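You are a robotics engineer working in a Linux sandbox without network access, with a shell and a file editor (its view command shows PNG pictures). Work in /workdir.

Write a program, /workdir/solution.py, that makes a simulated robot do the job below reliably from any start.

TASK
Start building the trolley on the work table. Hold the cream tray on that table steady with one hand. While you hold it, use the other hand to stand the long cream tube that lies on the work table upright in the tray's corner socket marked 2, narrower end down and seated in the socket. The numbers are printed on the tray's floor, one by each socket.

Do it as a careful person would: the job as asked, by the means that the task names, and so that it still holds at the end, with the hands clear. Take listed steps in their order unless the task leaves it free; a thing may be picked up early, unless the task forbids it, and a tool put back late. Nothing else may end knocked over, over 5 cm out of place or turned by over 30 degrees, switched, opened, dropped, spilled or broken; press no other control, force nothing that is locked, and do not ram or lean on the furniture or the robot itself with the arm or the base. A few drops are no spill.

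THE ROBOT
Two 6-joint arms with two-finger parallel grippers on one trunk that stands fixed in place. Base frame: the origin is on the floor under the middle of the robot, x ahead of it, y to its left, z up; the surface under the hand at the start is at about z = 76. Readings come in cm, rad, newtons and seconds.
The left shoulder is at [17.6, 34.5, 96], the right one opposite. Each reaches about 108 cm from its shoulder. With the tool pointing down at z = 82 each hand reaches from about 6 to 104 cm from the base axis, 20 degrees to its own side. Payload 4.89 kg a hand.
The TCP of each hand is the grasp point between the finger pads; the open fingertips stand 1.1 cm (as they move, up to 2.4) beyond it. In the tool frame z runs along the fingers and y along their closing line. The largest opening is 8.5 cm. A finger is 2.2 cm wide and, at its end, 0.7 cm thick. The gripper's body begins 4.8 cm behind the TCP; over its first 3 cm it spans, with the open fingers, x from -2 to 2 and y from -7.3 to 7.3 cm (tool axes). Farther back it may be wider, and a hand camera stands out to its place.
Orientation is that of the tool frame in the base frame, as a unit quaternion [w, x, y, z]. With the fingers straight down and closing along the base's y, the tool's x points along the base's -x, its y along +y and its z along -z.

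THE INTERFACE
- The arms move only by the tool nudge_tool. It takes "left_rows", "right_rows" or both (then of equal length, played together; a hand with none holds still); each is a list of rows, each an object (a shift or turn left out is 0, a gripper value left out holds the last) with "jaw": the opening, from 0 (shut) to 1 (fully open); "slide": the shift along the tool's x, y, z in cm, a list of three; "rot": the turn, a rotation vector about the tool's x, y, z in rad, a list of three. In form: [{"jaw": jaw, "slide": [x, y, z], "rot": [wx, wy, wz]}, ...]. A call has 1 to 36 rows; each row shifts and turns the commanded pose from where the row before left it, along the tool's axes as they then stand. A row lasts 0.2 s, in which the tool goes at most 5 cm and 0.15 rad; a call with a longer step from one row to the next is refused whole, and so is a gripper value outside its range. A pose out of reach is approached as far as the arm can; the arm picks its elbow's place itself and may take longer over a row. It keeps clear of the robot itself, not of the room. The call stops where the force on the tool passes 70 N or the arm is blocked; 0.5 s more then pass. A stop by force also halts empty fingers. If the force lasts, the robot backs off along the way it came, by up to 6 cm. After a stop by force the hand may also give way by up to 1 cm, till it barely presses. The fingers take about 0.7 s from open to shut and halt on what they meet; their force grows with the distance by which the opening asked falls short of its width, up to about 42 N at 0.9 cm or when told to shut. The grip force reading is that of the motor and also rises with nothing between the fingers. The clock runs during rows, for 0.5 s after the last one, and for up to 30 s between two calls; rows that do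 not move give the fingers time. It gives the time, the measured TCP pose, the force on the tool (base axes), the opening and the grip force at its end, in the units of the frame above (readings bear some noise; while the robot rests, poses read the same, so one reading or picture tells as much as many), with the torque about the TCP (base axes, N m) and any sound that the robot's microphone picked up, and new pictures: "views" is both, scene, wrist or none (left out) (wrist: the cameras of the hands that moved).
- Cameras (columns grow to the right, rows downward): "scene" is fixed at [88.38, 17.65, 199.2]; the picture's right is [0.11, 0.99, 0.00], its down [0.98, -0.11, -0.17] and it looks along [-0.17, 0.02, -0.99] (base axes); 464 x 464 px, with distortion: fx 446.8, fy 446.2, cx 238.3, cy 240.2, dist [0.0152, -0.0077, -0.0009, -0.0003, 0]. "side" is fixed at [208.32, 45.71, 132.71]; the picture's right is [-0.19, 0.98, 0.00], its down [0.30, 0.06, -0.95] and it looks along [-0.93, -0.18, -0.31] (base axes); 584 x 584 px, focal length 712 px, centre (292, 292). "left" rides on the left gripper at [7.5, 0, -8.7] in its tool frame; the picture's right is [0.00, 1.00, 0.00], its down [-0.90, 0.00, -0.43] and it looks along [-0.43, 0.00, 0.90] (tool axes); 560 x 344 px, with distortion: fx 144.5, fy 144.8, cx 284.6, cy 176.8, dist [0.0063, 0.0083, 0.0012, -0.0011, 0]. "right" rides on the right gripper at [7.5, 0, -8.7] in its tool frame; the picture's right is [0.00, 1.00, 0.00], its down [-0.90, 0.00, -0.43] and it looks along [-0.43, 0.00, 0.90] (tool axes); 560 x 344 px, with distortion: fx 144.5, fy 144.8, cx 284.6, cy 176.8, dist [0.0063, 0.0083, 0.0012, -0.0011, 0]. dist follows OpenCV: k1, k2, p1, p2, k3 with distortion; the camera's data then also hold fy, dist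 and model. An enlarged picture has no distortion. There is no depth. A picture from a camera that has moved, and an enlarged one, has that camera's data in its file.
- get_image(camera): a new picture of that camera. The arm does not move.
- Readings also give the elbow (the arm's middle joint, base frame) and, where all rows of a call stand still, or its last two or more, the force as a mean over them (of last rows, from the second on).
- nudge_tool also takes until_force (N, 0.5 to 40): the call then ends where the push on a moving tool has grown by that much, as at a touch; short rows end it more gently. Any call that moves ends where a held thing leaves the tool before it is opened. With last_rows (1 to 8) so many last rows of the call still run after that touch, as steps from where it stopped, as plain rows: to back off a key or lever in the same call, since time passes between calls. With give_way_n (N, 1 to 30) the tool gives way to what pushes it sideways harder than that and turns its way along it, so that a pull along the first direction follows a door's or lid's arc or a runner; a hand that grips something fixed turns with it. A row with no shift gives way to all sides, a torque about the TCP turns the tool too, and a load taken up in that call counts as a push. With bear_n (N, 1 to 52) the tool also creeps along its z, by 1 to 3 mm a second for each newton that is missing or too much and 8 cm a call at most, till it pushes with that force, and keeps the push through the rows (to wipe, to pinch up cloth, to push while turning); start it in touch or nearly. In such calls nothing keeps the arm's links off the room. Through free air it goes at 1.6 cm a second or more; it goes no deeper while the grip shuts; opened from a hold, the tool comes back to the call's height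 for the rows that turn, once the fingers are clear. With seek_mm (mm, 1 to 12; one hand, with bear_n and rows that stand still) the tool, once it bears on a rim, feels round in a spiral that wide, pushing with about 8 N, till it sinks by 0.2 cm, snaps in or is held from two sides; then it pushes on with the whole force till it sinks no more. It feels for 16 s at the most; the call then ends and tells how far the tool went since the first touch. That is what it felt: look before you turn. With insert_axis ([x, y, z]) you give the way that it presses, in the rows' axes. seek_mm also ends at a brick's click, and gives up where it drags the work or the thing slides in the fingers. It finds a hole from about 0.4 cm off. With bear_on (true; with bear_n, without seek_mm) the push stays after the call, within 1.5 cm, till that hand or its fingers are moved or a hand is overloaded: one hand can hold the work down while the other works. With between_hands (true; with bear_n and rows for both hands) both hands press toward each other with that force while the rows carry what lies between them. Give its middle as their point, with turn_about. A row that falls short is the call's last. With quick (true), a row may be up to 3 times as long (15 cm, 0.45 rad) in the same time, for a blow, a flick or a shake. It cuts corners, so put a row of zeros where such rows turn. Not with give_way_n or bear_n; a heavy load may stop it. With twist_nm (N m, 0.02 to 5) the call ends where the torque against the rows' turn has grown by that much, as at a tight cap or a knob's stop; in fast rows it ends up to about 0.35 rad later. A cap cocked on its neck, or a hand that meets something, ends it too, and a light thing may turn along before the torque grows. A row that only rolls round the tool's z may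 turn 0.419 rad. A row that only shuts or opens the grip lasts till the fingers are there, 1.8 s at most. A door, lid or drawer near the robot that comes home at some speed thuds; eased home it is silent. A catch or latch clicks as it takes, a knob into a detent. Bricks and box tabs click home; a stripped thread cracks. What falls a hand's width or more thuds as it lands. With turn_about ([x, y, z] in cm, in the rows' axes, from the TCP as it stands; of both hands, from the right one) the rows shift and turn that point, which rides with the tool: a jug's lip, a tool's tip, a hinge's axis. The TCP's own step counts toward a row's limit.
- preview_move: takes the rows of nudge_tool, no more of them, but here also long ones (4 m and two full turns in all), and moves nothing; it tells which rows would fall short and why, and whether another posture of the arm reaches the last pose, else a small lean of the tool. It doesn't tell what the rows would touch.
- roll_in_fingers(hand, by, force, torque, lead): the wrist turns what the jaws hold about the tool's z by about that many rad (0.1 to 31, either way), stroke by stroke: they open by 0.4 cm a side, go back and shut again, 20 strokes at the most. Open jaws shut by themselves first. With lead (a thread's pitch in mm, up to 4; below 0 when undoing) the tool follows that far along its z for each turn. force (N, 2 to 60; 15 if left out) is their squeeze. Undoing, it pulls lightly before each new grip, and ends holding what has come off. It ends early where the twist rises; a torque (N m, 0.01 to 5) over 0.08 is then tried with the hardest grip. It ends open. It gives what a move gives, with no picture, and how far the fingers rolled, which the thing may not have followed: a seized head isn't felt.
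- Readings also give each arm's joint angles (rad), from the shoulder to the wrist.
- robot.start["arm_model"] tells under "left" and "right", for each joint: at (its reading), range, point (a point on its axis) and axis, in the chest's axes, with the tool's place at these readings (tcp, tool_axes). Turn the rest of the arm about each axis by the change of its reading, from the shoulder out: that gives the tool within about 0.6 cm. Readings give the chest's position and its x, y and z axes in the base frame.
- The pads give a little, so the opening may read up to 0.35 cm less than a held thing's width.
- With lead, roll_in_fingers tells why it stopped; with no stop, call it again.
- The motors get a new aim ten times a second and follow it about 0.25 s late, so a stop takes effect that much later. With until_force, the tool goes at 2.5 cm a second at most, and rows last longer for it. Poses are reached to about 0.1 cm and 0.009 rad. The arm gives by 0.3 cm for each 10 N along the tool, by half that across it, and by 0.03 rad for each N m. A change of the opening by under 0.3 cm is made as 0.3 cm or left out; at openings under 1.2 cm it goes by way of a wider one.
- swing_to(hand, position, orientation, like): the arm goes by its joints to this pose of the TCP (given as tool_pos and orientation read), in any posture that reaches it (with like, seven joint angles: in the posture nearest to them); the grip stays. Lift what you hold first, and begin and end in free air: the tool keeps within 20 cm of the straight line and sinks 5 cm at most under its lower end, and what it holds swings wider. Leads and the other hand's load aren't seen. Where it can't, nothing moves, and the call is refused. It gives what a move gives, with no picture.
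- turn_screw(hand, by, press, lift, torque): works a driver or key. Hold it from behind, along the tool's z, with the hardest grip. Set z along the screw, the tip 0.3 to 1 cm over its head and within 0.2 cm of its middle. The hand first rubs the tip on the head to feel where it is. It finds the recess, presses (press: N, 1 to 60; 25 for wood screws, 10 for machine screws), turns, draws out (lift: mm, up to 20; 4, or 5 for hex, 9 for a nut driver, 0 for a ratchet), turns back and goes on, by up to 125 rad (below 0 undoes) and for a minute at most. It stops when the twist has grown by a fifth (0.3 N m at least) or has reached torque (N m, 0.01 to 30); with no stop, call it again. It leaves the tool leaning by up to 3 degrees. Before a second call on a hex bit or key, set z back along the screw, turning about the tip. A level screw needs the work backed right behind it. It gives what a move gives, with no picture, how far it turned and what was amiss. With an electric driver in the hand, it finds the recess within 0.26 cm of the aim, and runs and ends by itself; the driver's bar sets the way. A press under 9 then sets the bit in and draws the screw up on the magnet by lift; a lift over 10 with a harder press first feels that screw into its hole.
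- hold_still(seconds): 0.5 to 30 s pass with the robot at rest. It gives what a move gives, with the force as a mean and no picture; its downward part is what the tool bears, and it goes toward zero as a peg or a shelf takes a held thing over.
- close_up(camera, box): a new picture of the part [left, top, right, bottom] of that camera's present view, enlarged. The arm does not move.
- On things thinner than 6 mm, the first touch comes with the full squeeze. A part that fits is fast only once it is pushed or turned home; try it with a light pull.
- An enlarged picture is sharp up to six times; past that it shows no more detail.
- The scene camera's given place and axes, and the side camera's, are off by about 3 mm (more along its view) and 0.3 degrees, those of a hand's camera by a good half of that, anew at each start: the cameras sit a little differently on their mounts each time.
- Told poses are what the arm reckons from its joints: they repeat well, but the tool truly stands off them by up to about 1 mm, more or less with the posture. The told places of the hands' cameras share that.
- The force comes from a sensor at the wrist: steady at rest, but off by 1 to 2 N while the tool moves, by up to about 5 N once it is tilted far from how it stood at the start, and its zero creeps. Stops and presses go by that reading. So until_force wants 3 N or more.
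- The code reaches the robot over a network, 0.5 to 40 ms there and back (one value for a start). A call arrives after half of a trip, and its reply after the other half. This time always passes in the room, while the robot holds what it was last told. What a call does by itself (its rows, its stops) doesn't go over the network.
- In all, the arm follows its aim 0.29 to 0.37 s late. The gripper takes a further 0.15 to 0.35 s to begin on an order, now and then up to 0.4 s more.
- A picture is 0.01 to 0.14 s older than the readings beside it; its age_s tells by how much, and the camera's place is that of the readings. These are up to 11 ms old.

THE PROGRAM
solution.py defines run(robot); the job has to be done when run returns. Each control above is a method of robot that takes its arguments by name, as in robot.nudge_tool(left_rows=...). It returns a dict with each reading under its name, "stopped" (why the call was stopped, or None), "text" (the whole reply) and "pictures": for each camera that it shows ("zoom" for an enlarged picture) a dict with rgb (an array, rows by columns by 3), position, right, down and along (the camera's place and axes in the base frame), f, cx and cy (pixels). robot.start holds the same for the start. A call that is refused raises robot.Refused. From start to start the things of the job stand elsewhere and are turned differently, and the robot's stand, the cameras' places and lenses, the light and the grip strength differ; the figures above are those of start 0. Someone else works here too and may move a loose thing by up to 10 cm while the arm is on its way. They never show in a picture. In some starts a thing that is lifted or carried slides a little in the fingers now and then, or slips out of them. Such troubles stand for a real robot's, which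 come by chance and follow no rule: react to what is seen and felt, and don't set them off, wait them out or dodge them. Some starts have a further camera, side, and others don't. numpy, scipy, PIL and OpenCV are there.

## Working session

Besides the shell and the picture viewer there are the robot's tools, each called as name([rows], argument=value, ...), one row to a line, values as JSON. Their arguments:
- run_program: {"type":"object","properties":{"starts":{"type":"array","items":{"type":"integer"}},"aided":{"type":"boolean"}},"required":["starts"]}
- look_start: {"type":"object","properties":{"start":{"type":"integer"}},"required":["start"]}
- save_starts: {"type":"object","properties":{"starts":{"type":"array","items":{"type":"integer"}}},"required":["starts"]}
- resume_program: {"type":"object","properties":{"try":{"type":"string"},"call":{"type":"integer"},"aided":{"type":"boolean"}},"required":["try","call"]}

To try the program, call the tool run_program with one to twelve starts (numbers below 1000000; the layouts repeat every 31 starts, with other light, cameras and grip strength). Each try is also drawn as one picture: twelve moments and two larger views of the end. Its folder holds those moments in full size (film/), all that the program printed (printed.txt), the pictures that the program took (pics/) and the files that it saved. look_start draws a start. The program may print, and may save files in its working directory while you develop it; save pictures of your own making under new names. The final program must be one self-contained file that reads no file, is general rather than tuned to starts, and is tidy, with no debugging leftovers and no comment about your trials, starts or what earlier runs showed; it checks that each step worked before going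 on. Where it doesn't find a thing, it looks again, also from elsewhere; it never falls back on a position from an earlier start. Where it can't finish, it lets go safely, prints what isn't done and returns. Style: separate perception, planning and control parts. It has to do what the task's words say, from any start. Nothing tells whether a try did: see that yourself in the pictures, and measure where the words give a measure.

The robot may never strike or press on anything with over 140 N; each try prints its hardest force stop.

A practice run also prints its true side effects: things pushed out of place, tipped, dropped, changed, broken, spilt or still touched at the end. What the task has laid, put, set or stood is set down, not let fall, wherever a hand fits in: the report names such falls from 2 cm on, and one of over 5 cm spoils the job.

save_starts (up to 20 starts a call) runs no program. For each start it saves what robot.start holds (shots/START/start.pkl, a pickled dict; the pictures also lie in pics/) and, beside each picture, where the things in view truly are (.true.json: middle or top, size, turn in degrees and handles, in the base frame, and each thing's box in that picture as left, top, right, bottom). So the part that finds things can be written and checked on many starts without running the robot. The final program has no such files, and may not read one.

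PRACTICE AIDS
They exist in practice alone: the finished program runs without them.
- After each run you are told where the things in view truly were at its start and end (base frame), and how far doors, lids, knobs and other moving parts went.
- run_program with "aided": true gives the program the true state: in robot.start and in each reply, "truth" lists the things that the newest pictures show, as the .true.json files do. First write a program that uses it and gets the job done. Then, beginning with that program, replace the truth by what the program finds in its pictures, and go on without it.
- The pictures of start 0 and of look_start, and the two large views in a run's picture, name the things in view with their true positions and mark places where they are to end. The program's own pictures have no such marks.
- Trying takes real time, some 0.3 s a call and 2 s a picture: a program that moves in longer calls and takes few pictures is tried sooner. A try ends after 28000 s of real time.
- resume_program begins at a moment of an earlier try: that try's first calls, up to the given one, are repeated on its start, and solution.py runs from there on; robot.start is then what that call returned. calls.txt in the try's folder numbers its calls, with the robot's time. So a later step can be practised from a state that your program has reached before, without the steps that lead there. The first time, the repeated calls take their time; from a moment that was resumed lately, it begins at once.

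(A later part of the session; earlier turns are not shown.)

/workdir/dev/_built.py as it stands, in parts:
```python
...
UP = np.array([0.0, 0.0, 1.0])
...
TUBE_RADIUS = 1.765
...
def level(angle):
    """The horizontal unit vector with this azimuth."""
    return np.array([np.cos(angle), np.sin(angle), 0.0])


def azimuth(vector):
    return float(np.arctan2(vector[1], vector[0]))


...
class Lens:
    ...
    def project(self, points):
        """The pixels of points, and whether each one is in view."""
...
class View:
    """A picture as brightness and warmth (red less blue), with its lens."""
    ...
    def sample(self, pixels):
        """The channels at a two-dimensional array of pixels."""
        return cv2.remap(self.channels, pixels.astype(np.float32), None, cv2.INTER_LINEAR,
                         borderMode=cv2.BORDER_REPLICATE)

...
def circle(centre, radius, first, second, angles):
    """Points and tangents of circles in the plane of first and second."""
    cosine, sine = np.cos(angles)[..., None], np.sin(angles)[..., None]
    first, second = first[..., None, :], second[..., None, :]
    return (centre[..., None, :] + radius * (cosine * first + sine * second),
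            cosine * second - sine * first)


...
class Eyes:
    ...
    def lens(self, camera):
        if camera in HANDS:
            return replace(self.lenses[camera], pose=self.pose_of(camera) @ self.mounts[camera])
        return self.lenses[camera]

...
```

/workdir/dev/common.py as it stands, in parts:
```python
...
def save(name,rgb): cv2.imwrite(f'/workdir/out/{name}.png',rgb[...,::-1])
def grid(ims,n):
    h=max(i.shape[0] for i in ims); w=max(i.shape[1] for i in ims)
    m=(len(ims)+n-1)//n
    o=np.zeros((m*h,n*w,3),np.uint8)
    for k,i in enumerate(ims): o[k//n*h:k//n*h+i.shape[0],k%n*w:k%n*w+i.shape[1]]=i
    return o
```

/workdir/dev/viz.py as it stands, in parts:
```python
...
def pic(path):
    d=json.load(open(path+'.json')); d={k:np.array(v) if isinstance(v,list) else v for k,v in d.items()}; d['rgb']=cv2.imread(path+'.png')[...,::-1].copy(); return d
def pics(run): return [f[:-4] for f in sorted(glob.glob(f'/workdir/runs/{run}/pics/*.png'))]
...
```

```bash
cd /workdir/dev; cat parts/40_control.py parts/50_job.py; cat dbg.py build.py viz.py common.py
```

```text
# ======================================================================================
# Control
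# ======================================================================================

MAX_ROWS = 36


class Driver:
    """Turns poses into calls of the robot and keeps its newest readings."""

    def __init__(self, robot):
        self.robot = robot
        self.readings = robot.start

    def pose(self, hand):
        w, x, y, z = self.readings[f"{hand}_orientation"]
        return Pose(np.array(self.readings[f"{hand}_tool_pos"]),
                    Rotation.from_quat([x, y, z, w]).as_matrix())

    def joints(self, hand):
        return np.array(self.readings[f"{hand}_joint angles"])[REAL_JOINTS]

    def opening(self, hand):
        return self.readings[f"{hand}_grip_width"]

    def force(self, hand):
        return np.array(self.readings[f"{hand}_wrist_force"])

    def _nudge(self, **arguments):
        self.readings = self.robot.nudge_tool(**arguments)
        return self.readings["stopped"]

    def _rows(self, hand, poses):
        steps = (a.step_to(b) for a, b in zip([self.pose(hand), *poses], poses))
        return [{"slide": shift.tolist(), "rot": turn.tolist()} for shift, turn in steps]

    def follow(self, paths, **options):
        """Runs each hand through its poses; gives the reason if that was stopped."""
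        for first in range(0, max(map(len, paths.values())), MAX_ROWS):
            rows = {f"{hand}_rows": self._rows(hand, poses[first:first + MAX_ROWS])
                    for hand, poses in paths.items() if len(poses) > first}
            count = max(map(len, rows.values()))
            stopped = self._nudge(**{name: some + [{}] * (count - len(some))
                                     for name, some in rows.items()}, **options)
            if stopped:
                return stopped
        return None

    def straight(self, hand, goal, stride=1.5, **options):
        return self.follow({hand: self.pose(hand).line_to(goal, stride)}, **options)

    def set_jaws(self, hand, opening):
        self._nudge(**{f"{hand}_rows": [{"jaw": opening / FULL_OPENING}, {}, {}]})

    def rest(self, seconds=0.5):
        self.readings = self.robot.hold_still(seconds=seconds)



# ======================================================================================
# The job
# ======================================================================================

ROUNDS = 20
RELAY_COST = 3.0
TUBE_OPENINGS = (3.3, 3.8)      # what the jaws read with the tube well between them
WALL_OPENINGS = (1.0, 2.6)
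SEATING_FORCE = 18.0


class Job:
    """The steps of the task. Each checks its result and raises Trouble where it isn't right."""

    def __init__(self, robot):
        self.refused = robot.Refused
        self.driver = Driver(robot)
        self.eyes = Eyes(robot, self.driver.pose)
        self.planner = Planner(robot.start)
        self.tray = self.tube = self.room = None
        self.carrier = self.grip = self.held = None
        self.standing = None

    # ---- Moving ---------------------------------------------------------------------------

    def travel(self, hand, goal):
        """Takes a hand along a clear route to a pose or to joint angles."""
        arms, driver, other = self.planner.arms, self.driver, other_hand(hand)
        posture = arms[hand].joints(goal) if isinstance(goal, Pose) else goal
        if posture is None:
            raise Trouble(f"the {hand} hand can't reach its goal")
        if np.abs(posture - driver.joints(hand)).max() < 0.02:
            return
        obstacles = [arms[other].body(driver.joints(other))]
        if self.carrier == other:
            obstacles.append(self.held.carried_by(driver.pose(other)).body())
        if self.standing:
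            obstacles.append(self.standing.body())
        held = self.held if self.carrier == hand else None
        waypoints = self.planner.route(hand, driver.joints(hand), posture, np.vstack(obstacles), held)
        poses = self.planner.poses_along(hand, waypoints, *((3.0, 0.1) if held else (4.0, 0.12)))
        stopped = driver.follow({hand: poses})
        if stopped or np.linalg.norm(driver.pose(hand).place - poses[-1].place) > 1.5:
            raise Trouble(f"the {hand} hand didn't arrive: {stopped or 'it fell short'}")

    def slide(self, hand, goal, stride=1.5, **options):
        """Takes a hand straight to a pose on a way that should be free."""
        if self.planner.arms[hand].joints(goal) is None:
            raise Trouble(f"the {hand} hand can't reach its goal")
        stopped = self.driver.straight(hand, goal, stride, **options)
        if stopped:
            raise Trouble(f"the {hand} hand was stopped: {stopped}")

    def rise(self, hand, height):
        """Lifts a hand straight up, if it is lower than that, as far as the arm reaches."""
        pose = self.driver.pose(hand)
        for lift in np.arange(height - pose.place[2], 0.5, -1.0):
            if self.planner.arms[hand].joints(pose.shifted(lift * UP)) is not None:
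                return self.slide(hand, pose.shifted(lift * UP))

    def withdraw(self):
        """Lays down what is held, lets go of the tray, and parks both arms."""
        if self.carrier:
            self.driver.rest(2.0)
            if self.driver.opening(self.carrier) > 2.0:
                self.put_back()
            self.carrier = None
        for hand in HANDS:
            if self.driver.opening(hand) < NARROW_OPENING - 0.5:
                self.driver.set_jaws(hand, NARROW_OPENING)
            self.rise(hand, RIM_Z + 7)
        try:
            self.park(HANDS)
        except Trouble:
            self.park(HANDS[::-1])

    def park(self, hands):
        for hand in hands:
            self.travel(hand, self.planner.arms[hand].park)

    # ---- Looking --------------------------------------------------------------------------

    def views(self):
        """Views of the table: the fixed camera's twice, then the hands' from above."""
        yield self.eyes.look("scene")
        self.driver.rest(2.0)
        yield self.eyes.look("scene")

    def survey(self):
        """Finds the tray, its wanted socket and the lying tube."""
        tray = None
        for view in self.views():
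            tray = tray or self.eyes.find_tray(view, self.tray)
            found = tray and self.eyes.find_tube(view, tray)
            if found:
                self.tray, (self.tube, self.room) = tray, found
                return
        raise Trouble("the tube wasn't found" if tray else "the tray's socket wasn't found")

    def measure_held(self):
        """Checks that the tube is still well in the fingers, and finds how it sits there."""
        hand = self.carrier
        if not TUBE_OPENINGS[0] < self.driver.opening(hand) < TUBE_OPENINGS[1]:
            raise Trouble(f"the {hand} jaws read {self.driver.opening(hand):.1f} cm, not the tube's width")
        held = self.eyes.tube_in(hand, self.held)
        if held is None:
            raise Trouble(f"the tube isn't seen in the {hand} hand")
        self.held, meant = held, self.grip.held
        along = held.tip @ held.heading - self.grip.from_tip
        deeper = held.at(held.tip @ held.heading)[2] - meant.at(meant.tip @ meant.heading)[2]
        if angle_between(held.heading, meant.heading) > 0.25 or abs(along) > 4.5 or deeper > 1.0:
            raise Trouble(f"the tube has slid too far in the {hand} hand")

    # ---- Handling the tube ----------------------------------------------------------------

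    def take(self, hand, grip):
        """Picks the lying tube up, looking at it again at each height on the way down."""
        self.driver.set_jaws(hand, grip.jaws)
        self.travel(hand, grip.pose(self.tube).shifted(LOOK_HEIGHT * UP))
        for height in (3.5, 0.0, None):
            seen = self.eyes.tube_under(hand, self.tube, self.tray)
            if seen is None or (height is None and seen.distance_to(self.tube) > 1.0):
                raise Trouble("the tube is no longer where it was seen")
            if height is not None:
                self.tube = seen
                self.slide(hand, grip.pose(seen).shifted(height * UP), 0.5, until_force=8)
        self.carrier, self.grip = hand, grip
        self.held = self.tube.seen_from(self.driver.pose(hand))
        self.driver.set_jaws(hand, 0)
        if not TUBE_OPENINGS[0] < self.driver.opening(hand) < TUBE_OPENINGS[1]:
            raise Trouble(f"the {hand} jaws didn't close on the tube")
        self.slide(hand, self.driver.pose(hand).shifted(LOOK_HEIGHT * UP))
        self.measure_held()

    def lay(self, place):
        """Sets the held tube down by touch, and lets go of it."""
        hand, pose = self.carrier, self.grip.pose(place)
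        above = self.driver.pose(hand).place - pose.place
        if np.hypot(*above[:2]) > 1.5 or angle_between(self.driver.pose(hand).axes[:, 0], pose.axes[:, 0]) > 0.1:
            self.rise(hand, self.driver.pose(hand).place[2] + RIM_Z + 3
                      - lowest(self.held.carried_by(self.driver.pose(hand)).body()))
            self.travel(hand, pose.shifted(LOOK_HEIGHT * UP))
        self.driver.straight(hand, pose.shifted(0.8 * UP), 0.5, until_force=6)
        self.driver.straight(hand, pose.shifted(-0.3 * UP), 0.2, until_force=5)
        self.driver.set_jaws(hand, self.grip.jaws)
        self.carrier = None

    def put_back(self):
        """Lays the held tube where it was taken from if the hand is still there, or on bare table."""
        pose = self.driver.pose(self.carrier)
        place = self.tube
        if np.hypot(*(pose.place - self.grip.pose(place).place)[:2]) > 1.5:
            place = self.planner.lay_place(self.carrier, self.grip, place, self.tray, self.room) or place
        self.lay(place)

    # ---- Holding the tray -----------------------------------------------------------------

    def hold_tray(self, roles):
        """Grips a wall of the tray."""
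        hand, tray = roles.holder, self.tray
        self.driver.set_jaws(hand, NARROW_OPENING)
        self.travel(hand, roles.hold.pose(tray).shifted(LOOK_HEIGHT * UP))
        for height in (3.5, 0.0):
            tray = self.eyes.tray_under(hand, tray)
            if tray is None:
                raise Trouble("the tray is no longer where it was seen")
            self.slide(hand, roles.hold.pose(tray).shifted(height * UP), 0.5, until_force=8)
        self.driver.set_jaws(hand, 0)
        self.check_hold(hand)
        return tray

    def check_hold(self, hand):
        if not WALL_OPENINGS[0] < self.driver.opening(hand) < WALL_OPENINGS[1]:
            raise Trouble(f"the {hand} hand hasn't got the tray's wall")

    # ---- Standing the tube ----------------------------------------------------------------

    def tip(self):
        return self.held.carried_by(self.driver.pose(self.carrier)).tip

    def find_mouth(self, socket, facing):
        """Hovers over the socket and measures its mouth with the camera that sees the tip."""
        hand = self.carrier
        for _ in range(4):
            self.rise(hand, self.driver.pose(hand).place[2] + socket[2] + HOVER - self.tip()[2])
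            self.slide(hand, standing_pose(self.held, socket + HOVER * UP, facing), 1.0)
            mouth, tip_is_there = self.eyes.mouth_and_tip(hand, socket, self.held)
            if not tip_is_there:
                self.measure_held()
            elif mouth is not None and np.hypot(*(mouth - socket)[:2]) < 0.6:
                return mouth
            socket = socket if mouth is None else mouth
        raise Trouble("the socket's mouth isn't seen under the tube")

    def press(self, mouth, facing, depth, force, stride):
        """Moves the tip down toward this depth in the socket until it is resisted."""
        goal = standing_pose(self.held, mouth - depth * UP, facing)
        self.driver.straight(self.carrier, goal, stride, until_force=force)
        if not TUBE_OPENINGS[0] < self.driver.opening(self.carrier) < TUBE_OPENINGS[1]:
            raise Trouble("the tube slipped on its way into the socket")
        return mouth[2] - self.tip()[2]

    def insert(self, socket, roles):
        """Lowers the tube into the socket and presses it home."""
        hand, facing = self.carrier, roles.facing
        for _ in range(5):
            socket = self.find_mouth(socket, facing)
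            self.check_hold(roles.holder)
            for _ in range(3):
                self.slide(hand, standing_pose(self.held, socket + 0.6 * UP, facing), 0.5)
                if np.hypot(*(self.tip() - socket)[:2]) < 0.03:
                    break
            depth = self.press(socket, facing, SPIGOT_LENGTH + 0.6, 6, 0.15)
            if depth > 0.6:
                depth = self.press(socket, facing, SPIGOT_LENGTH + 1.2, SEATING_FORCE, 0.1)
                if abs(depth - SPIGOT_LENGTH) < 0.5:
                    return socket
            else:
                eye, tube = self.eyes.lens(hand).pose.place, self.held.carried_by(self.driver.pose(hand))
                on_rim = eye + (tube.tip - eye) * (socket[2] - eye[2]) / (tube.tip[2] - eye[2])
                self.held = Tube(on_rim, tube.heading).seen_from(self.driver.pose(hand))
        raise Trouble("the tube doesn't go home in the socket")

    def stand(self, roles, grip):
        """Takes the tube, holds the tray, seats the tube, and lets go of the tube first."""
        hand = roles.stander
        self.take(hand, grip)
        self.travel(hand, waiting_pose(self.held, self.tray.socket, roles.facing))
        self.measure_held()
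        tray = self.hold_tray(roles)
        mouth = self.insert(tray.socket, roles)
        self.driver.set_jaws(hand, FULL_OPENING)
        self.carrier, self.standing = None, Tube(mouth - SPIGOT_LENGTH * UP, -UP)
        self.slide(hand, self.driver.pose(hand).shifted(backing_off(roles.facing)), 1.0)

    # ---- The whole ------------------------------------------------------------------------

    def work(self):
        """Stands the tube, or first moves it to where the hand that must stand it can take it."""
        planner, options = self.planner, []
        for hand in HANDS:
            roles = planner.roles(self.tray, hand)
            if roles:
                grip = planner.standing_grip(hand, self.tube, self.tray)
                options.append((roles.cost + (0 if grip else RELAY_COST), roles, grip))
        for _, roles, grip in sorted(options, key=lambda entry: entry[0]):
            if grip:
                return self.stand(roles, grip)
            relay = planner.relay(self.tube, self.tray, self.room, roles.stander)
            if relay:
                hand, grip, place = relay
                self.take(hand, grip)
                return self.lay(place)
        raise Trouble("the arms can't reach both the tube and the socket")

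    def is_done(self):
        return self.standing is not None

    def run(self):
        for _ in range(ROUNDS):
            try:
                self.withdraw()
                if self.is_done():
                    return True
                self.survey()
                self.work()
            except (Trouble, self.refused) as trouble:
                print(f"Trying again: {trouble}.")
        return False


def run(robot):
    if Job(robot).run():
        print(f"The tube stands seated in socket {WANTED_SOCKET}.")
    else:
        print(f"Not done: the tube doesn't stand in socket {WANTED_SOCKET}.")
def _dbg():
    import functools,time,traceback
    def f(x):
        if isinstance(x,Tube): return f'Tube({np.round(x.tip,2)},{np.round(x.heading,3)})'
        if isinstance(x,Tray): return f'Tray({np.round(x.middle[:2],2)},{np.degrees(x.yaw):.1f},s={np.round(x.socket[:2],2)})'
        if isinstance(x,Pose): return f'Pose({np.round(x.place,2)},z={np.round(x.axes[:,2],2)})'
        if isinstance(x,Grip): return f'Grip({x.from_tip},{np.degrees(x.lean):.0f},{x.camera_to},{x.jaws})'
        if isinstance(x,Roles): return f'Roles({x.stander},{np.degrees(x.facing):.0f},{x.cost:.2f})'
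        if isinstance(x,Fit): return f'Fit({f(x.thing)} '+' '.join(f'{p}={x.count(p)}/{(x.seen&(x.parts==p)).sum()}:{x.error(p):.2f}' for p in dict.fromkeys(x.parts))+')'
        if isinstance(x,np.ndarray): return str(np.round(x,2)) if x.size<7 else 'arr'
        if isinstance(x,(tuple,list)): return '('+', '.join(map(f,x[:5]))+')'
        if isinstance(x,float): return f'{x:.2f}'
        return str(x) if x is None or isinstance(x,(str,int,bool,np.bool_)) else type(x).__name__
    depth=[0]; pics=[0]
    def wrap(c,n,before=True):
        g=getattr(c,n) if c else globals()[n]
        @functools.wraps(g)
        def w(*a,**k):
            pad='  '*depth[0]
            if before: print(f'{pad}{n} '+' '.join(map(f,a[1:])))
            depth[0]+=1
            try: r=g(*a,**k)
            finally: depth[0]-=1
            if r is not None or not before: print(f'{pad}{n} -> {f(r)}')
            return r
        if c: setattr(c,n,w)
        else: globals()[n]=w
    for n in 'withdraw survey measure_held take lay put_back hold_tray find_mouth press insert stand is_done nudge_free'.split():
        if hasattr(Job,n): wrap(Job,n)
    for n in 'find_tray find_tube tube_under tube_in tray_under mouth_and_tip standing_tube is_seated'.split():
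        if hasattr(Eyes,n): wrap(Eyes,n,False)
    wrap(None,'refine',False)
    g=Driver._nudge
    def nudge(self,**k):
        r=g(self,**k); R=self.readings
        for h in HANDS:
            if h+'_rows' in k: print('  '*depth[0]+f"| t={R['t']} {h} n={len(k[h+'_rows'])} {R[h+'_tool_pos']} F={R[h+'_wrist_force']} w={R[h+'_grip_width']} g={R[h+'_gripper_force']} {(r or '')[:40]}",*[l for l in R['text'].split('\n') if 'sound' in l or 'hear' in l])
        return r
    Driver._nudge=nudge
    v=View.__init__
    def vi(self,p,c):
        v(self,p,c); pics[0]+=1; print('  '*depth[0]+f'# pic {pics[0]} {c} f={p["f"]:.0f}')
    View.__init__=vi
_dbg()
_stand=Job.stand
def _s(self,roles,grip):
    _stand(self,roles,grip); self.eyes.close_up(roles.stander,self.standing.points(0,8),3)
Job.stand=_s
_done=Job.is_done
def _d(self):
    if self.standing: self.eyes.close_up('scene',self.standing.points(),5)
    return _done(self)
Job.is_done=_d
ROUNDS=6
import sys,glob
def source(skip=(),extra=''):
    return ''.join(open(f).read() for f in sorted(glob.glob('/workdir/dev/parts/*.py')) if not any(k in f for k in skip))+extra
def module(skip=()):
    import types
    src=source(skip); open('/workdir/dev/_built.py','w').write(src)
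    import importlib,_built; importlib.reload(_built); return _built
if __name__=='__main__':
    extra=''.join('\n\n'+open(f).read() for f in sys.argv[1:])
    open('/workdir/solution.py','w').write(source(extra=extra))
from t_plan import *
def draw(rgb,view,outline,fit=None,k=2,values=None):
    im=cv2.resize(rgb,None,fx=k,fy=k,interpolation=cv2.INTER_CUBIC)
    n={TubeOutline:5}.get(type(outline),3)
    px,nr,seen=edges_in(view,outline,np.zeros(n) if values is None else values)
    for i,p in enumerate(px):
        if not seen[i]: continue
        c=(255,255,0) if fit is None else (0,255,0) if fit.misses[i]<1.2 else (255,0,0) if fit.seen[i] else (0,0,255)
        cv2.circle(im,tuple(np.rint(((p+.5)*k-.5)*16).astype(int)),20,c,-1,cv2.LINE_AA,4)
    return im
def tool(r,h):
    w,x,y,z=r[h+'_orientation']; return Pose(np.array(r[h+'_tool_pos']),Rotation.from_quat([x,y,z,w]).as_matrix())

def pic(path):
    d=json.load(open(path+'.json')); d={k:np.array(v) if isinstance(v,list) else v for k,v in d.items()}; d['rgb']=cv2.imread(path+'.png')[...,::-1].copy(); return d
def pics(run): return [f[:-4] for f in sorted(glob.glob(f'/workdir/runs/{run}/pics/*.png'))]
def fs(x): return ' '.join(f'{p}={x.count(p)}/{(x.seen&(x.parts==p)).sum()}:{x.error(p):.2f}' for p in dict.fromkeys(x.parts))
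import pickle, json, glob, os, numpy as np, cv2
def load(s): return pickle.load(open(f'/workdir/shots/{s}/start.pkl','rb'))
def truth(s):
    out={}
    for f in sorted(glob.glob(f'/workdir/shots/{s}/pics/*.true.json')):
        for t in json.load(open(f))['things']: out.setdefault(t['name'],t)
    return out
def starts(): return sorted(int(os.path.basename(p)) for p in glob.glob('/workdir/shots/*'))
def save(name,rgb): cv2.imwrite(f'/workdir/out/{name}.png',rgb[...,::-1])
def grid(ims,n):
    h=max(i.shape[0] for i in ims); w=max(i.shape[1] for i in ims)
    m=(len(ims)+n-1)//n
    o=np.zeros((m*h,n*w,3),np.uint8)
    for k,i in enumerate(ims): o[k//n*h:k//n*h+i.shape[0],k%n*w:k%n*w+i.shape[1]]=i
    return o
```

```bash
cd /workdir/dev; cat exp4.py; tail -30 ../runs/013_start26/printed.txt; tail -22 ../runs/014_start0/printed.txt; ls ../runs/013_start26/pics ../runs/010_start26/pics
```

```text
def run(robot):
    D=Driver(robot); h='right' if robot.start['right_grip_width']>3 and robot.start['right_grip_width']<4 else 'left'
    D.rest(); f0=D.force(h); p=D.pose(h)
    def step(dz):
        D._nudge(**{h+'_rows':[{'slide':(p.axes.T@(dz/4*UP)).tolist()}]*4+[{},{},{}]})
        r=D.readings; print(dz,r[h+'_tool_pos'],(D.force(h)-f0).round(1),r[h+'_grip_width'])
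        robot.close_up(camera=h,box=[240,40,330,110])
    for dz in [-2.3,-.7,-.35,-.5]: step(dz)
-2.3 [61.69, 10.19, 91.13] [0.7 0.5 2.7] 3.44
-0.7 [61.77, 10.27, 90.86] [ 2.7  2.8 11.2] 3.44
-0.35 [61.77, 10.25, 90.63] [ 3.1  4.2 14.2] 3.44
-0.5 [61.75, 10.24, 90.58] [ 3.2  3.6 23.1] 3.44
-2.3 [106.08, 11.38, 91.16] [-0.9  0.   3.1] 3.44
-0.7 [106.1, 11.38, 90.91] [ 1.4 -0.3 10.7] 3.44
-0.35 [106.11, 11.4, 90.76] [ 1.5 -0.6 12.7] 3.44
-0.5 [106.1, 11.4, 90.63] [ 1.5 -0.4 18.9] 3.44
../runs/010_start26/pics:
000_left.json
000_left.png
000_right.json
000_right.png
000_scene.json
000_scene.png
000_side.json
000_side.png
004_scene.json
004_scene.png
005_zoom.json
005_zoom.png
006_zoom.json
006_zoom.png
010_zoom.json
010_zoom.png
012_zoom.json
012_zoom.png
015_zoom.json
015_zoom.png
018_zoom.json
018_zoom.png
021_zoom.json
021_zoom.png
024_left.json
024_left.png
027_left.json
027_left.png
032_zoom.json
032_zoom.png
042_zoom.json
042_zoom.png
049_zoom.json
049_zoom.png

../runs/013_start26/pics:
040_zoom.json
040_zoom.png
043_zoom.json
043_zoom.png
045_zoom.json
045_zoom.png
047_zoom.json
047_zoom.png
```

View /workdir/out/a.png

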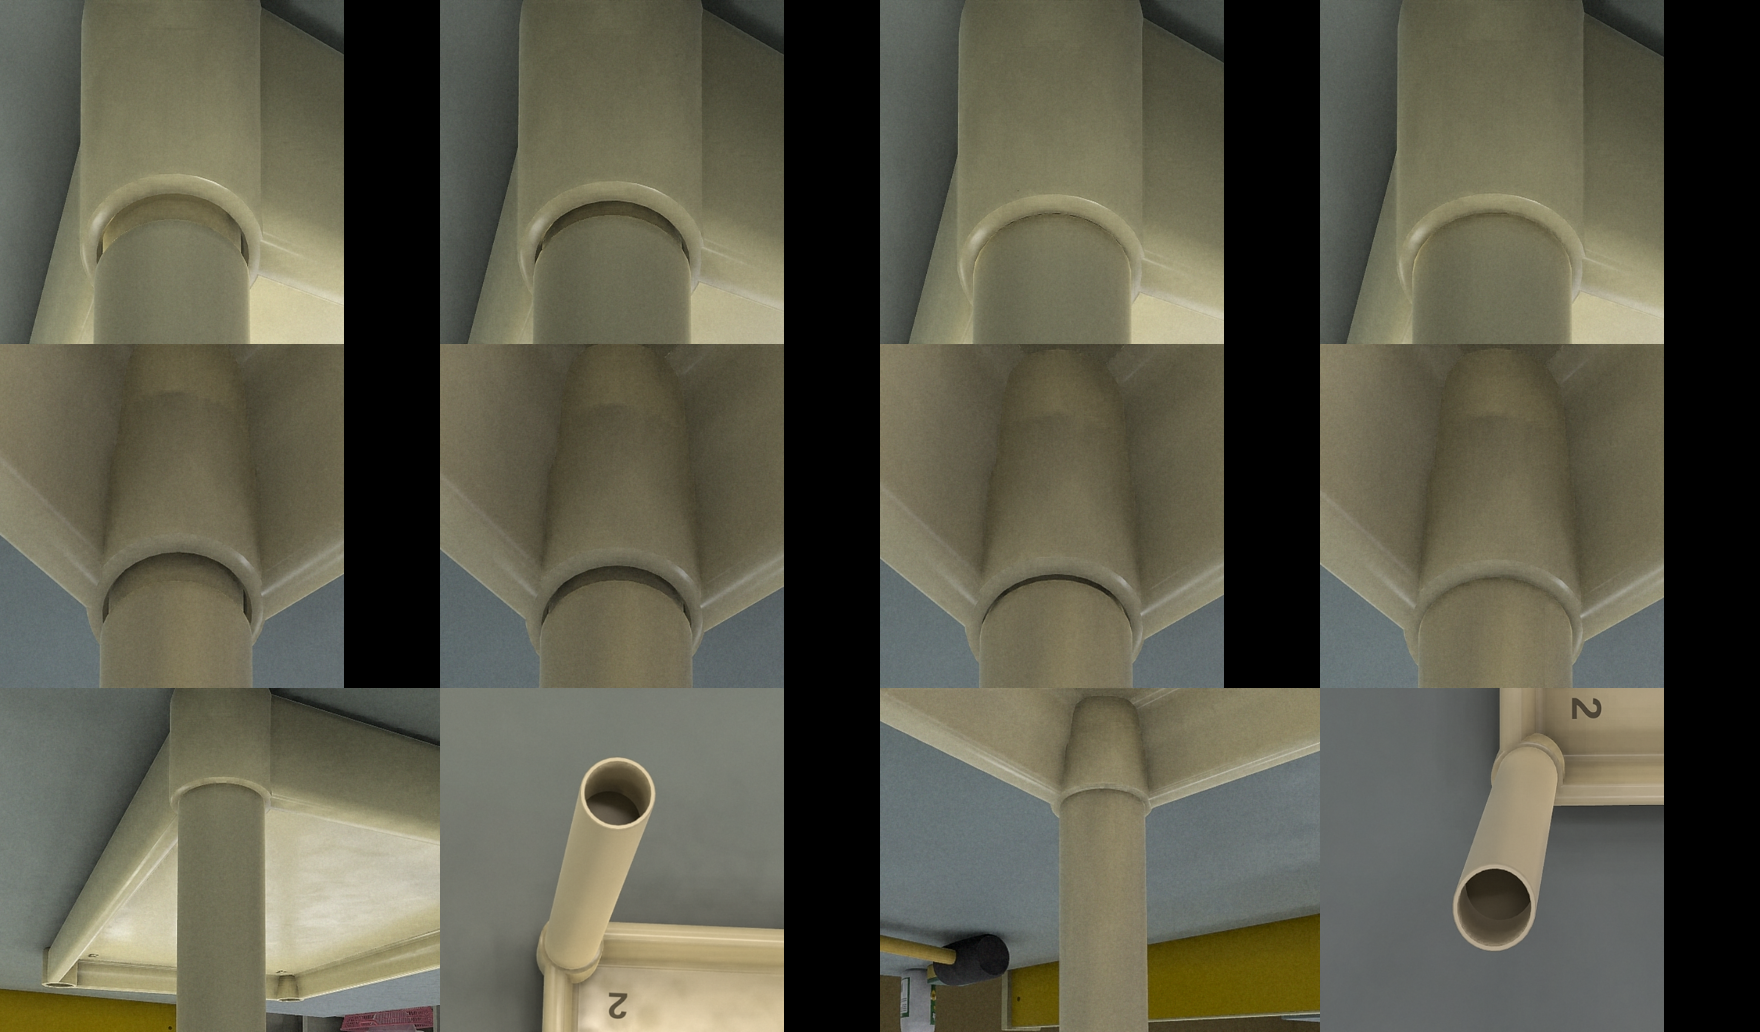

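```bash
cd /workdir/dev; grep -A45 "insert " ../runs/010_start26/printed.txt | cut -c1-220; grep -A30 "insert " ../runs/010_start0/printed.txt | cut -c1-220; cat t_plan.py
```

```text
  insert [62.5  10.93 80.5 ] Roles(right,36,0.24)
    find_mouth [62.5  10.93 80.5 ] 0.63
      | t=48.7 right n=8 [61.68, 10.38, 95.66] F=[-0.3, 0.8, 0.0] w=3.44 g=29.6 
        # pic 11 right f=506
        refine -> Fit([62.48 10.78 80.77] ring=49/56:0.53 bore=30/30:0.28)
        refine -> Fit(Tube([62.42 11.03 83.75],[-0.002  0.008 -1.   ]) body=2/4:1.00 spigot=6/12:1.04 collar=0/0:2.00 tip=11/11:0.52 butt=0/0:2.00)
      mouth_and_tip -> ([62.48 10.78 80.77], True)
    find_mouth -> [62.48 10.78 80.77]
    | t=51.0 right n=5 [61.8, 10.19, 93.29] F=[-0.6, 1.8, 0.3] w=3.44 g=29.9 
    | t=51.9 right n=1 [61.66, 10.29, 93.4] F=[-0.3, 0.9, 0.6] w=3.44 g=30.0 
    | t=52.8 right n=1 [61.7, 10.2, 93.39] F=[-0.8, 0.5, 0.4] w=3.44 g=29.6 
    press [62.48 10.78 80.77] 0.63 2.60 6 0.15
      | t=57.1 right n=22 [61.66, 10.21, 91.14] F=[0.5, 0.8, 1.6] w=3.44 g=29.4 stopped in row 19 (right hand): the forc
    press -> 1.61
    press [62.48 10.78 80.77] 0.63 3.20 18.00 0.10
      | t=61.1 right n=16 [61.78, 10.28, 90.6] F=[1.3, 1.0, 0.9] w=3.44 g=29.7 stopped in row 16 (right hand): the forc
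    press -> 2.14
  insert -> [62.48 10.78 80.77]
  | t=63.6 right n=3 [61.7, 10.17, 90.6] F=[0.0, 0.5, 0.6] w=8.53 g=0.1 
  | t=66.3 right n=10 [54.44, 4.81, 93.57] F=[-0.1, 0.1, 0.7] w=8.53 g=0.1 
# pic 12 right f=548
withdraw 
  | t=68.2 left n=3 [61.0, 45.06, 79.8] F=[0.9, 1.4, 0.7] w=4.96 g=0.0 
  | t=70.1 left n=6 [61.04, 45.07, 87.44] F=[1.0, 1.1, 0.1] w=5.0 g=0.0 
  | t=72.9 left n=11 [41.41, 61.87, 107.99] F=[1.5, 0.8, -0.2] w=4.96 g=0.0 
  | t=78.4 right n=24 [41.65, -62.13, 107.61] F=[0.6, 0.6, 0.2] w=8.53 g=0.1 
# pic 13 scene f=2251
is_done 
is_done -> True
The tube stands seated in socket 2.
  insert [107.34  10.51  80.5 ] Roles(left,-45,5.07)
    find_mouth [107.34  10.51  80.5 ] -0.79
      | t=128.3 left n=8 [106.48, 11.32, 95.59] F=[-0.9, -1.2, -3.0] w=3.44 g=41.9 
        # pic 24 left f=510
        refine -> Fit([107.01  10.5   80.78] ring=54/60:0.51 bore=28/30:0.52)
        refine -> Fit(Tube([107.4   10.49  83.7 ],[-0.     0.003 -1.   ]) body=4/4:0.16 spigot=12/12:0.08 collar=0/0:2.00 tip=10/11:0.45 butt=0/0:2.00)
      mouth_and_tip -> ([107.01  10.5   80.78], True)
    find_mouth -> [107.01  10.5   80.78]
    | t=130.4 left n=5 [106.05, 11.37, 93.27] F=[-0.6, -1.9, -2.5] w=3.44 g=42.0 
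    | t=131.3 left n=1 [106.06, 11.38, 93.26] F=[-0.8, -1.7, -2.1] w=3.44 g=42.0 
    | t=132.2 left n=1 [106.06, 11.37, 93.22] F=[-0.3, -2.0, -2.4] w=3.44 g=42.1 
    press [107.01  10.5   80.78] -0.79 2.60 6 0.15
      | t=136.7 left n=22 [106.06, 11.41, 91.17] F=[-0.2, -2.3, -1.2] w=3.44 g=42.1 stopped in row 20 (left hand): the force
    press -> 1.48
    press [107.01  10.5   80.78] -0.79 3.20 18.00 0.10
      | t=140.9 left n=18 [106.14, 11.4, 90.67] F=[-2.4, -0.5, 15.1] w=3.44 g=42.2 
    press -> 1.98
  insert -> [107.01  10.5   80.78]
  | t=143.8 left n=3 [106.13, 11.42, 90.65] F=[-0.8, -1.8, -2.2] w=8.51 g=0.0 
  | t=146.5 left n=10 [99.83, 17.65, 92.54] F=[-0.1, -1.8, -2.7] w=8.51 g=0.1 
# pic 25 left f=541
withdraw 
  | t=148.2 right n=3 [80.48, 12.68, 79.93] F=[2.7, -0.4, -0.1] w=5.03 g=0.2 
  | t=150.1 right n=6 [80.45, 12.67, 87.45] F=[1.4, -0.7, -1.5] w=5.03 g=0.1 
  | t=155.6 left n=24 [41.19, 61.85, 107.88] F=[0.1, -0.2, 0.3] w=8.51 g=0.1 
  | t=162.8 right n=33 [41.67, -62.04, 107.89] F=[0.5, 0.7, -0.3] w=5.03 g=0.1 
# pic 26 scene f=2664
is_done 
is_done -> True
The tube stands seated in socket 2.
import build,time; from common import *
S=build.module(); globals().update({k:v for k,v in vars(S).items() if not k.startswith('_')})
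def true_things(t):
    tr=t['base tray']; tu=t['trolley post']
    return Tray(np.array([*tr['centre'][:2],RIM_Z]),np.radians(tr['yaw']),0), lying_tube(tu['centre'],np.radians(tu['yaw']-90))
if __name__=='__main__':
  for s in range(31):
    d=load(s); P=Planner(d); tray,tube=true_things(truth(s))
    if s==0:
        for h in HANDS:
            A=P.arms[h]; print(A.pose(A.park))
            for k in range(200):
                q=np.random.uniform(A.limits[:,0],A.limits[:,1]); p=A.pose(q); assert abs(np.linalg.det(p.axes)-1)<1e-6
            q=np.array([.3,.2,1.5,1.2,1.1,.7]); print(A.joints(A.pose(q)))
            q=np.array(d[h+'_joint angles'])[REAL_JOINTS]; print(A.pose(q))
    t0=time.time(); line=f'{s:2d}'
    for h in HANDS:
        r=P.roles(tray,h); g=P.grip_cost(h,STANDING_GRIP,tube,tray)
        line+=f' | {h} pick {g if g is None else round(g,2)} '
        if r:
            hp=r.hold.pose(tray); line+=f'cost {r.cost:.2f} facing {np.degrees(r.facing):.0f} hold {hp.place[:2].round()} z {r.hold.local.axes[:,2].round(2)}'
            if g is None:
                free=lambda t: tray.distance_outside(np.array([t.at(k) for k in np.linspace(0,34,8)])).min()>9 and min(t.tip[0],t.at(34)[0])>tube.middle[0]-18
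                rl=P.relay(tube,tray,h,free)
                line+=' relay '+(f'{rl[0]} {rl[1].from_tip} {rl[1].lean:.2f} {rl[1].camera_to} d={(rl[2].middle-tube.middle)[:2].round()} {np.degrees(azimuth(rl[2].heading)):.0f}' if rl else 'none')
    print(line,f'{time.time()-t0:.1f}s')
```

```bash
cd /workdir/dev; cat > t_seat.py <<'E'
from viz import *
def unwrap(view,socket):
    near=level(azimuth(view.eye-socket)); side=np.cross(UP,near)
    a=np.linspace(-1.35,1.35,55); h=np.arange(-1.5,1.5,0.025)
    pts=circle(socket+h[:,None]*UP,TUBE_RADIUS,near,side,a)[0]
    px,seen=view.lens.project(pts)
    p=np.log(view.sample(px)[...,0]); p=cv2.GaussianBlur(p,(0,0),1.0)
    dark=cv2.morphologyEx(p,cv2.MORPH_BLACKHAT,np.ones((31,1),np.uint8))
    return p,dark
ims=[]
for run,h,s in(('013_start26','right',[62.48,10.78,80.77]),('014_start0','left',[107.01,10.5,80.78])):
    for f in pics(run)[-4:]:
        v=View(pic(f),h); p,d=unwrap(v,np.array(s))
        c=d[20:-20].max(0); print(run,np.round(c[::3],2),np.round(np.percentile(c,[50,75,90]),2))
        ims.append(cv2.resize(np.dstack([np.hstack([np.exp(p)*1.5,d*400]).clip(0,255).astype(np.uint8)]*3),None,fx=3,fy=3))
save('a',grid(ims,4))
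E
python t_seat.py
```

```text
013_start26 [0.13 0.34 0.63 0.4  0.45 0.29 0.26 0.29 0.29 0.31 0.31 0.29 0.24 0.23
 0.26 0.19 0.42 0.49 0.14] [0.29 0.36 0.52]
013_start26 [0.25 0.66 0.69 0.47 0.67 0.65 0.58 0.57 0.5  0.56 0.6  0.6  0.64 0.67
 0.59 0.41 0.83 0.7  0.19] [0.6  0.66 0.7 ]
013_start26 [0.18 0.25 0.19 0.11 0.13 0.17 0.22 0.22 0.21 0.25 0.22 0.22 0.21 0.12
 0.05 0.09 0.24 0.25 0.19] [0.2  0.22 0.24]
013_start26 [0.23 0.2  0.07 0.09 0.11 0.17 0.19 0.19 0.23 0.22 0.24 0.2  0.13 0.12
 0.04 0.11 0.2  0.27 0.25] [0.19 0.23 0.24]
014_start0 [0.48 0.46 0.71 0.59 0.75 0.78 0.72 0.72 0.71 0.63 0.58 0.57 0.63 0.69
 0.67 0.46 0.55 0.07 0.05] [0.62 0.71 0.74]
014_start0 [0.67 0.66 0.72 0.65 0.83 0.81 0.73 0.73 0.71 0.66 0.65 0.64 0.74 0.84
 0.68 0.61 0.52 0.06 0.05] [0.67 0.74 0.82]
014_start0 [0.6  0.59 0.49 0.46 0.81 1.01 0.9  0.83 0.76 0.73 0.66 0.71 0.76 0.87
 0.59 0.45 0.4  0.08 0.04] [0.69 0.78 0.89]
014_start0 [0.35 0.31 0.27 0.24 0.23 0.21 0.26 0.34 0.33 0.31 0.23 0.25 0.23 0.22
 0.19 0.19 0.15 0.12 0.08] [0.23 0.29 0.33]
```

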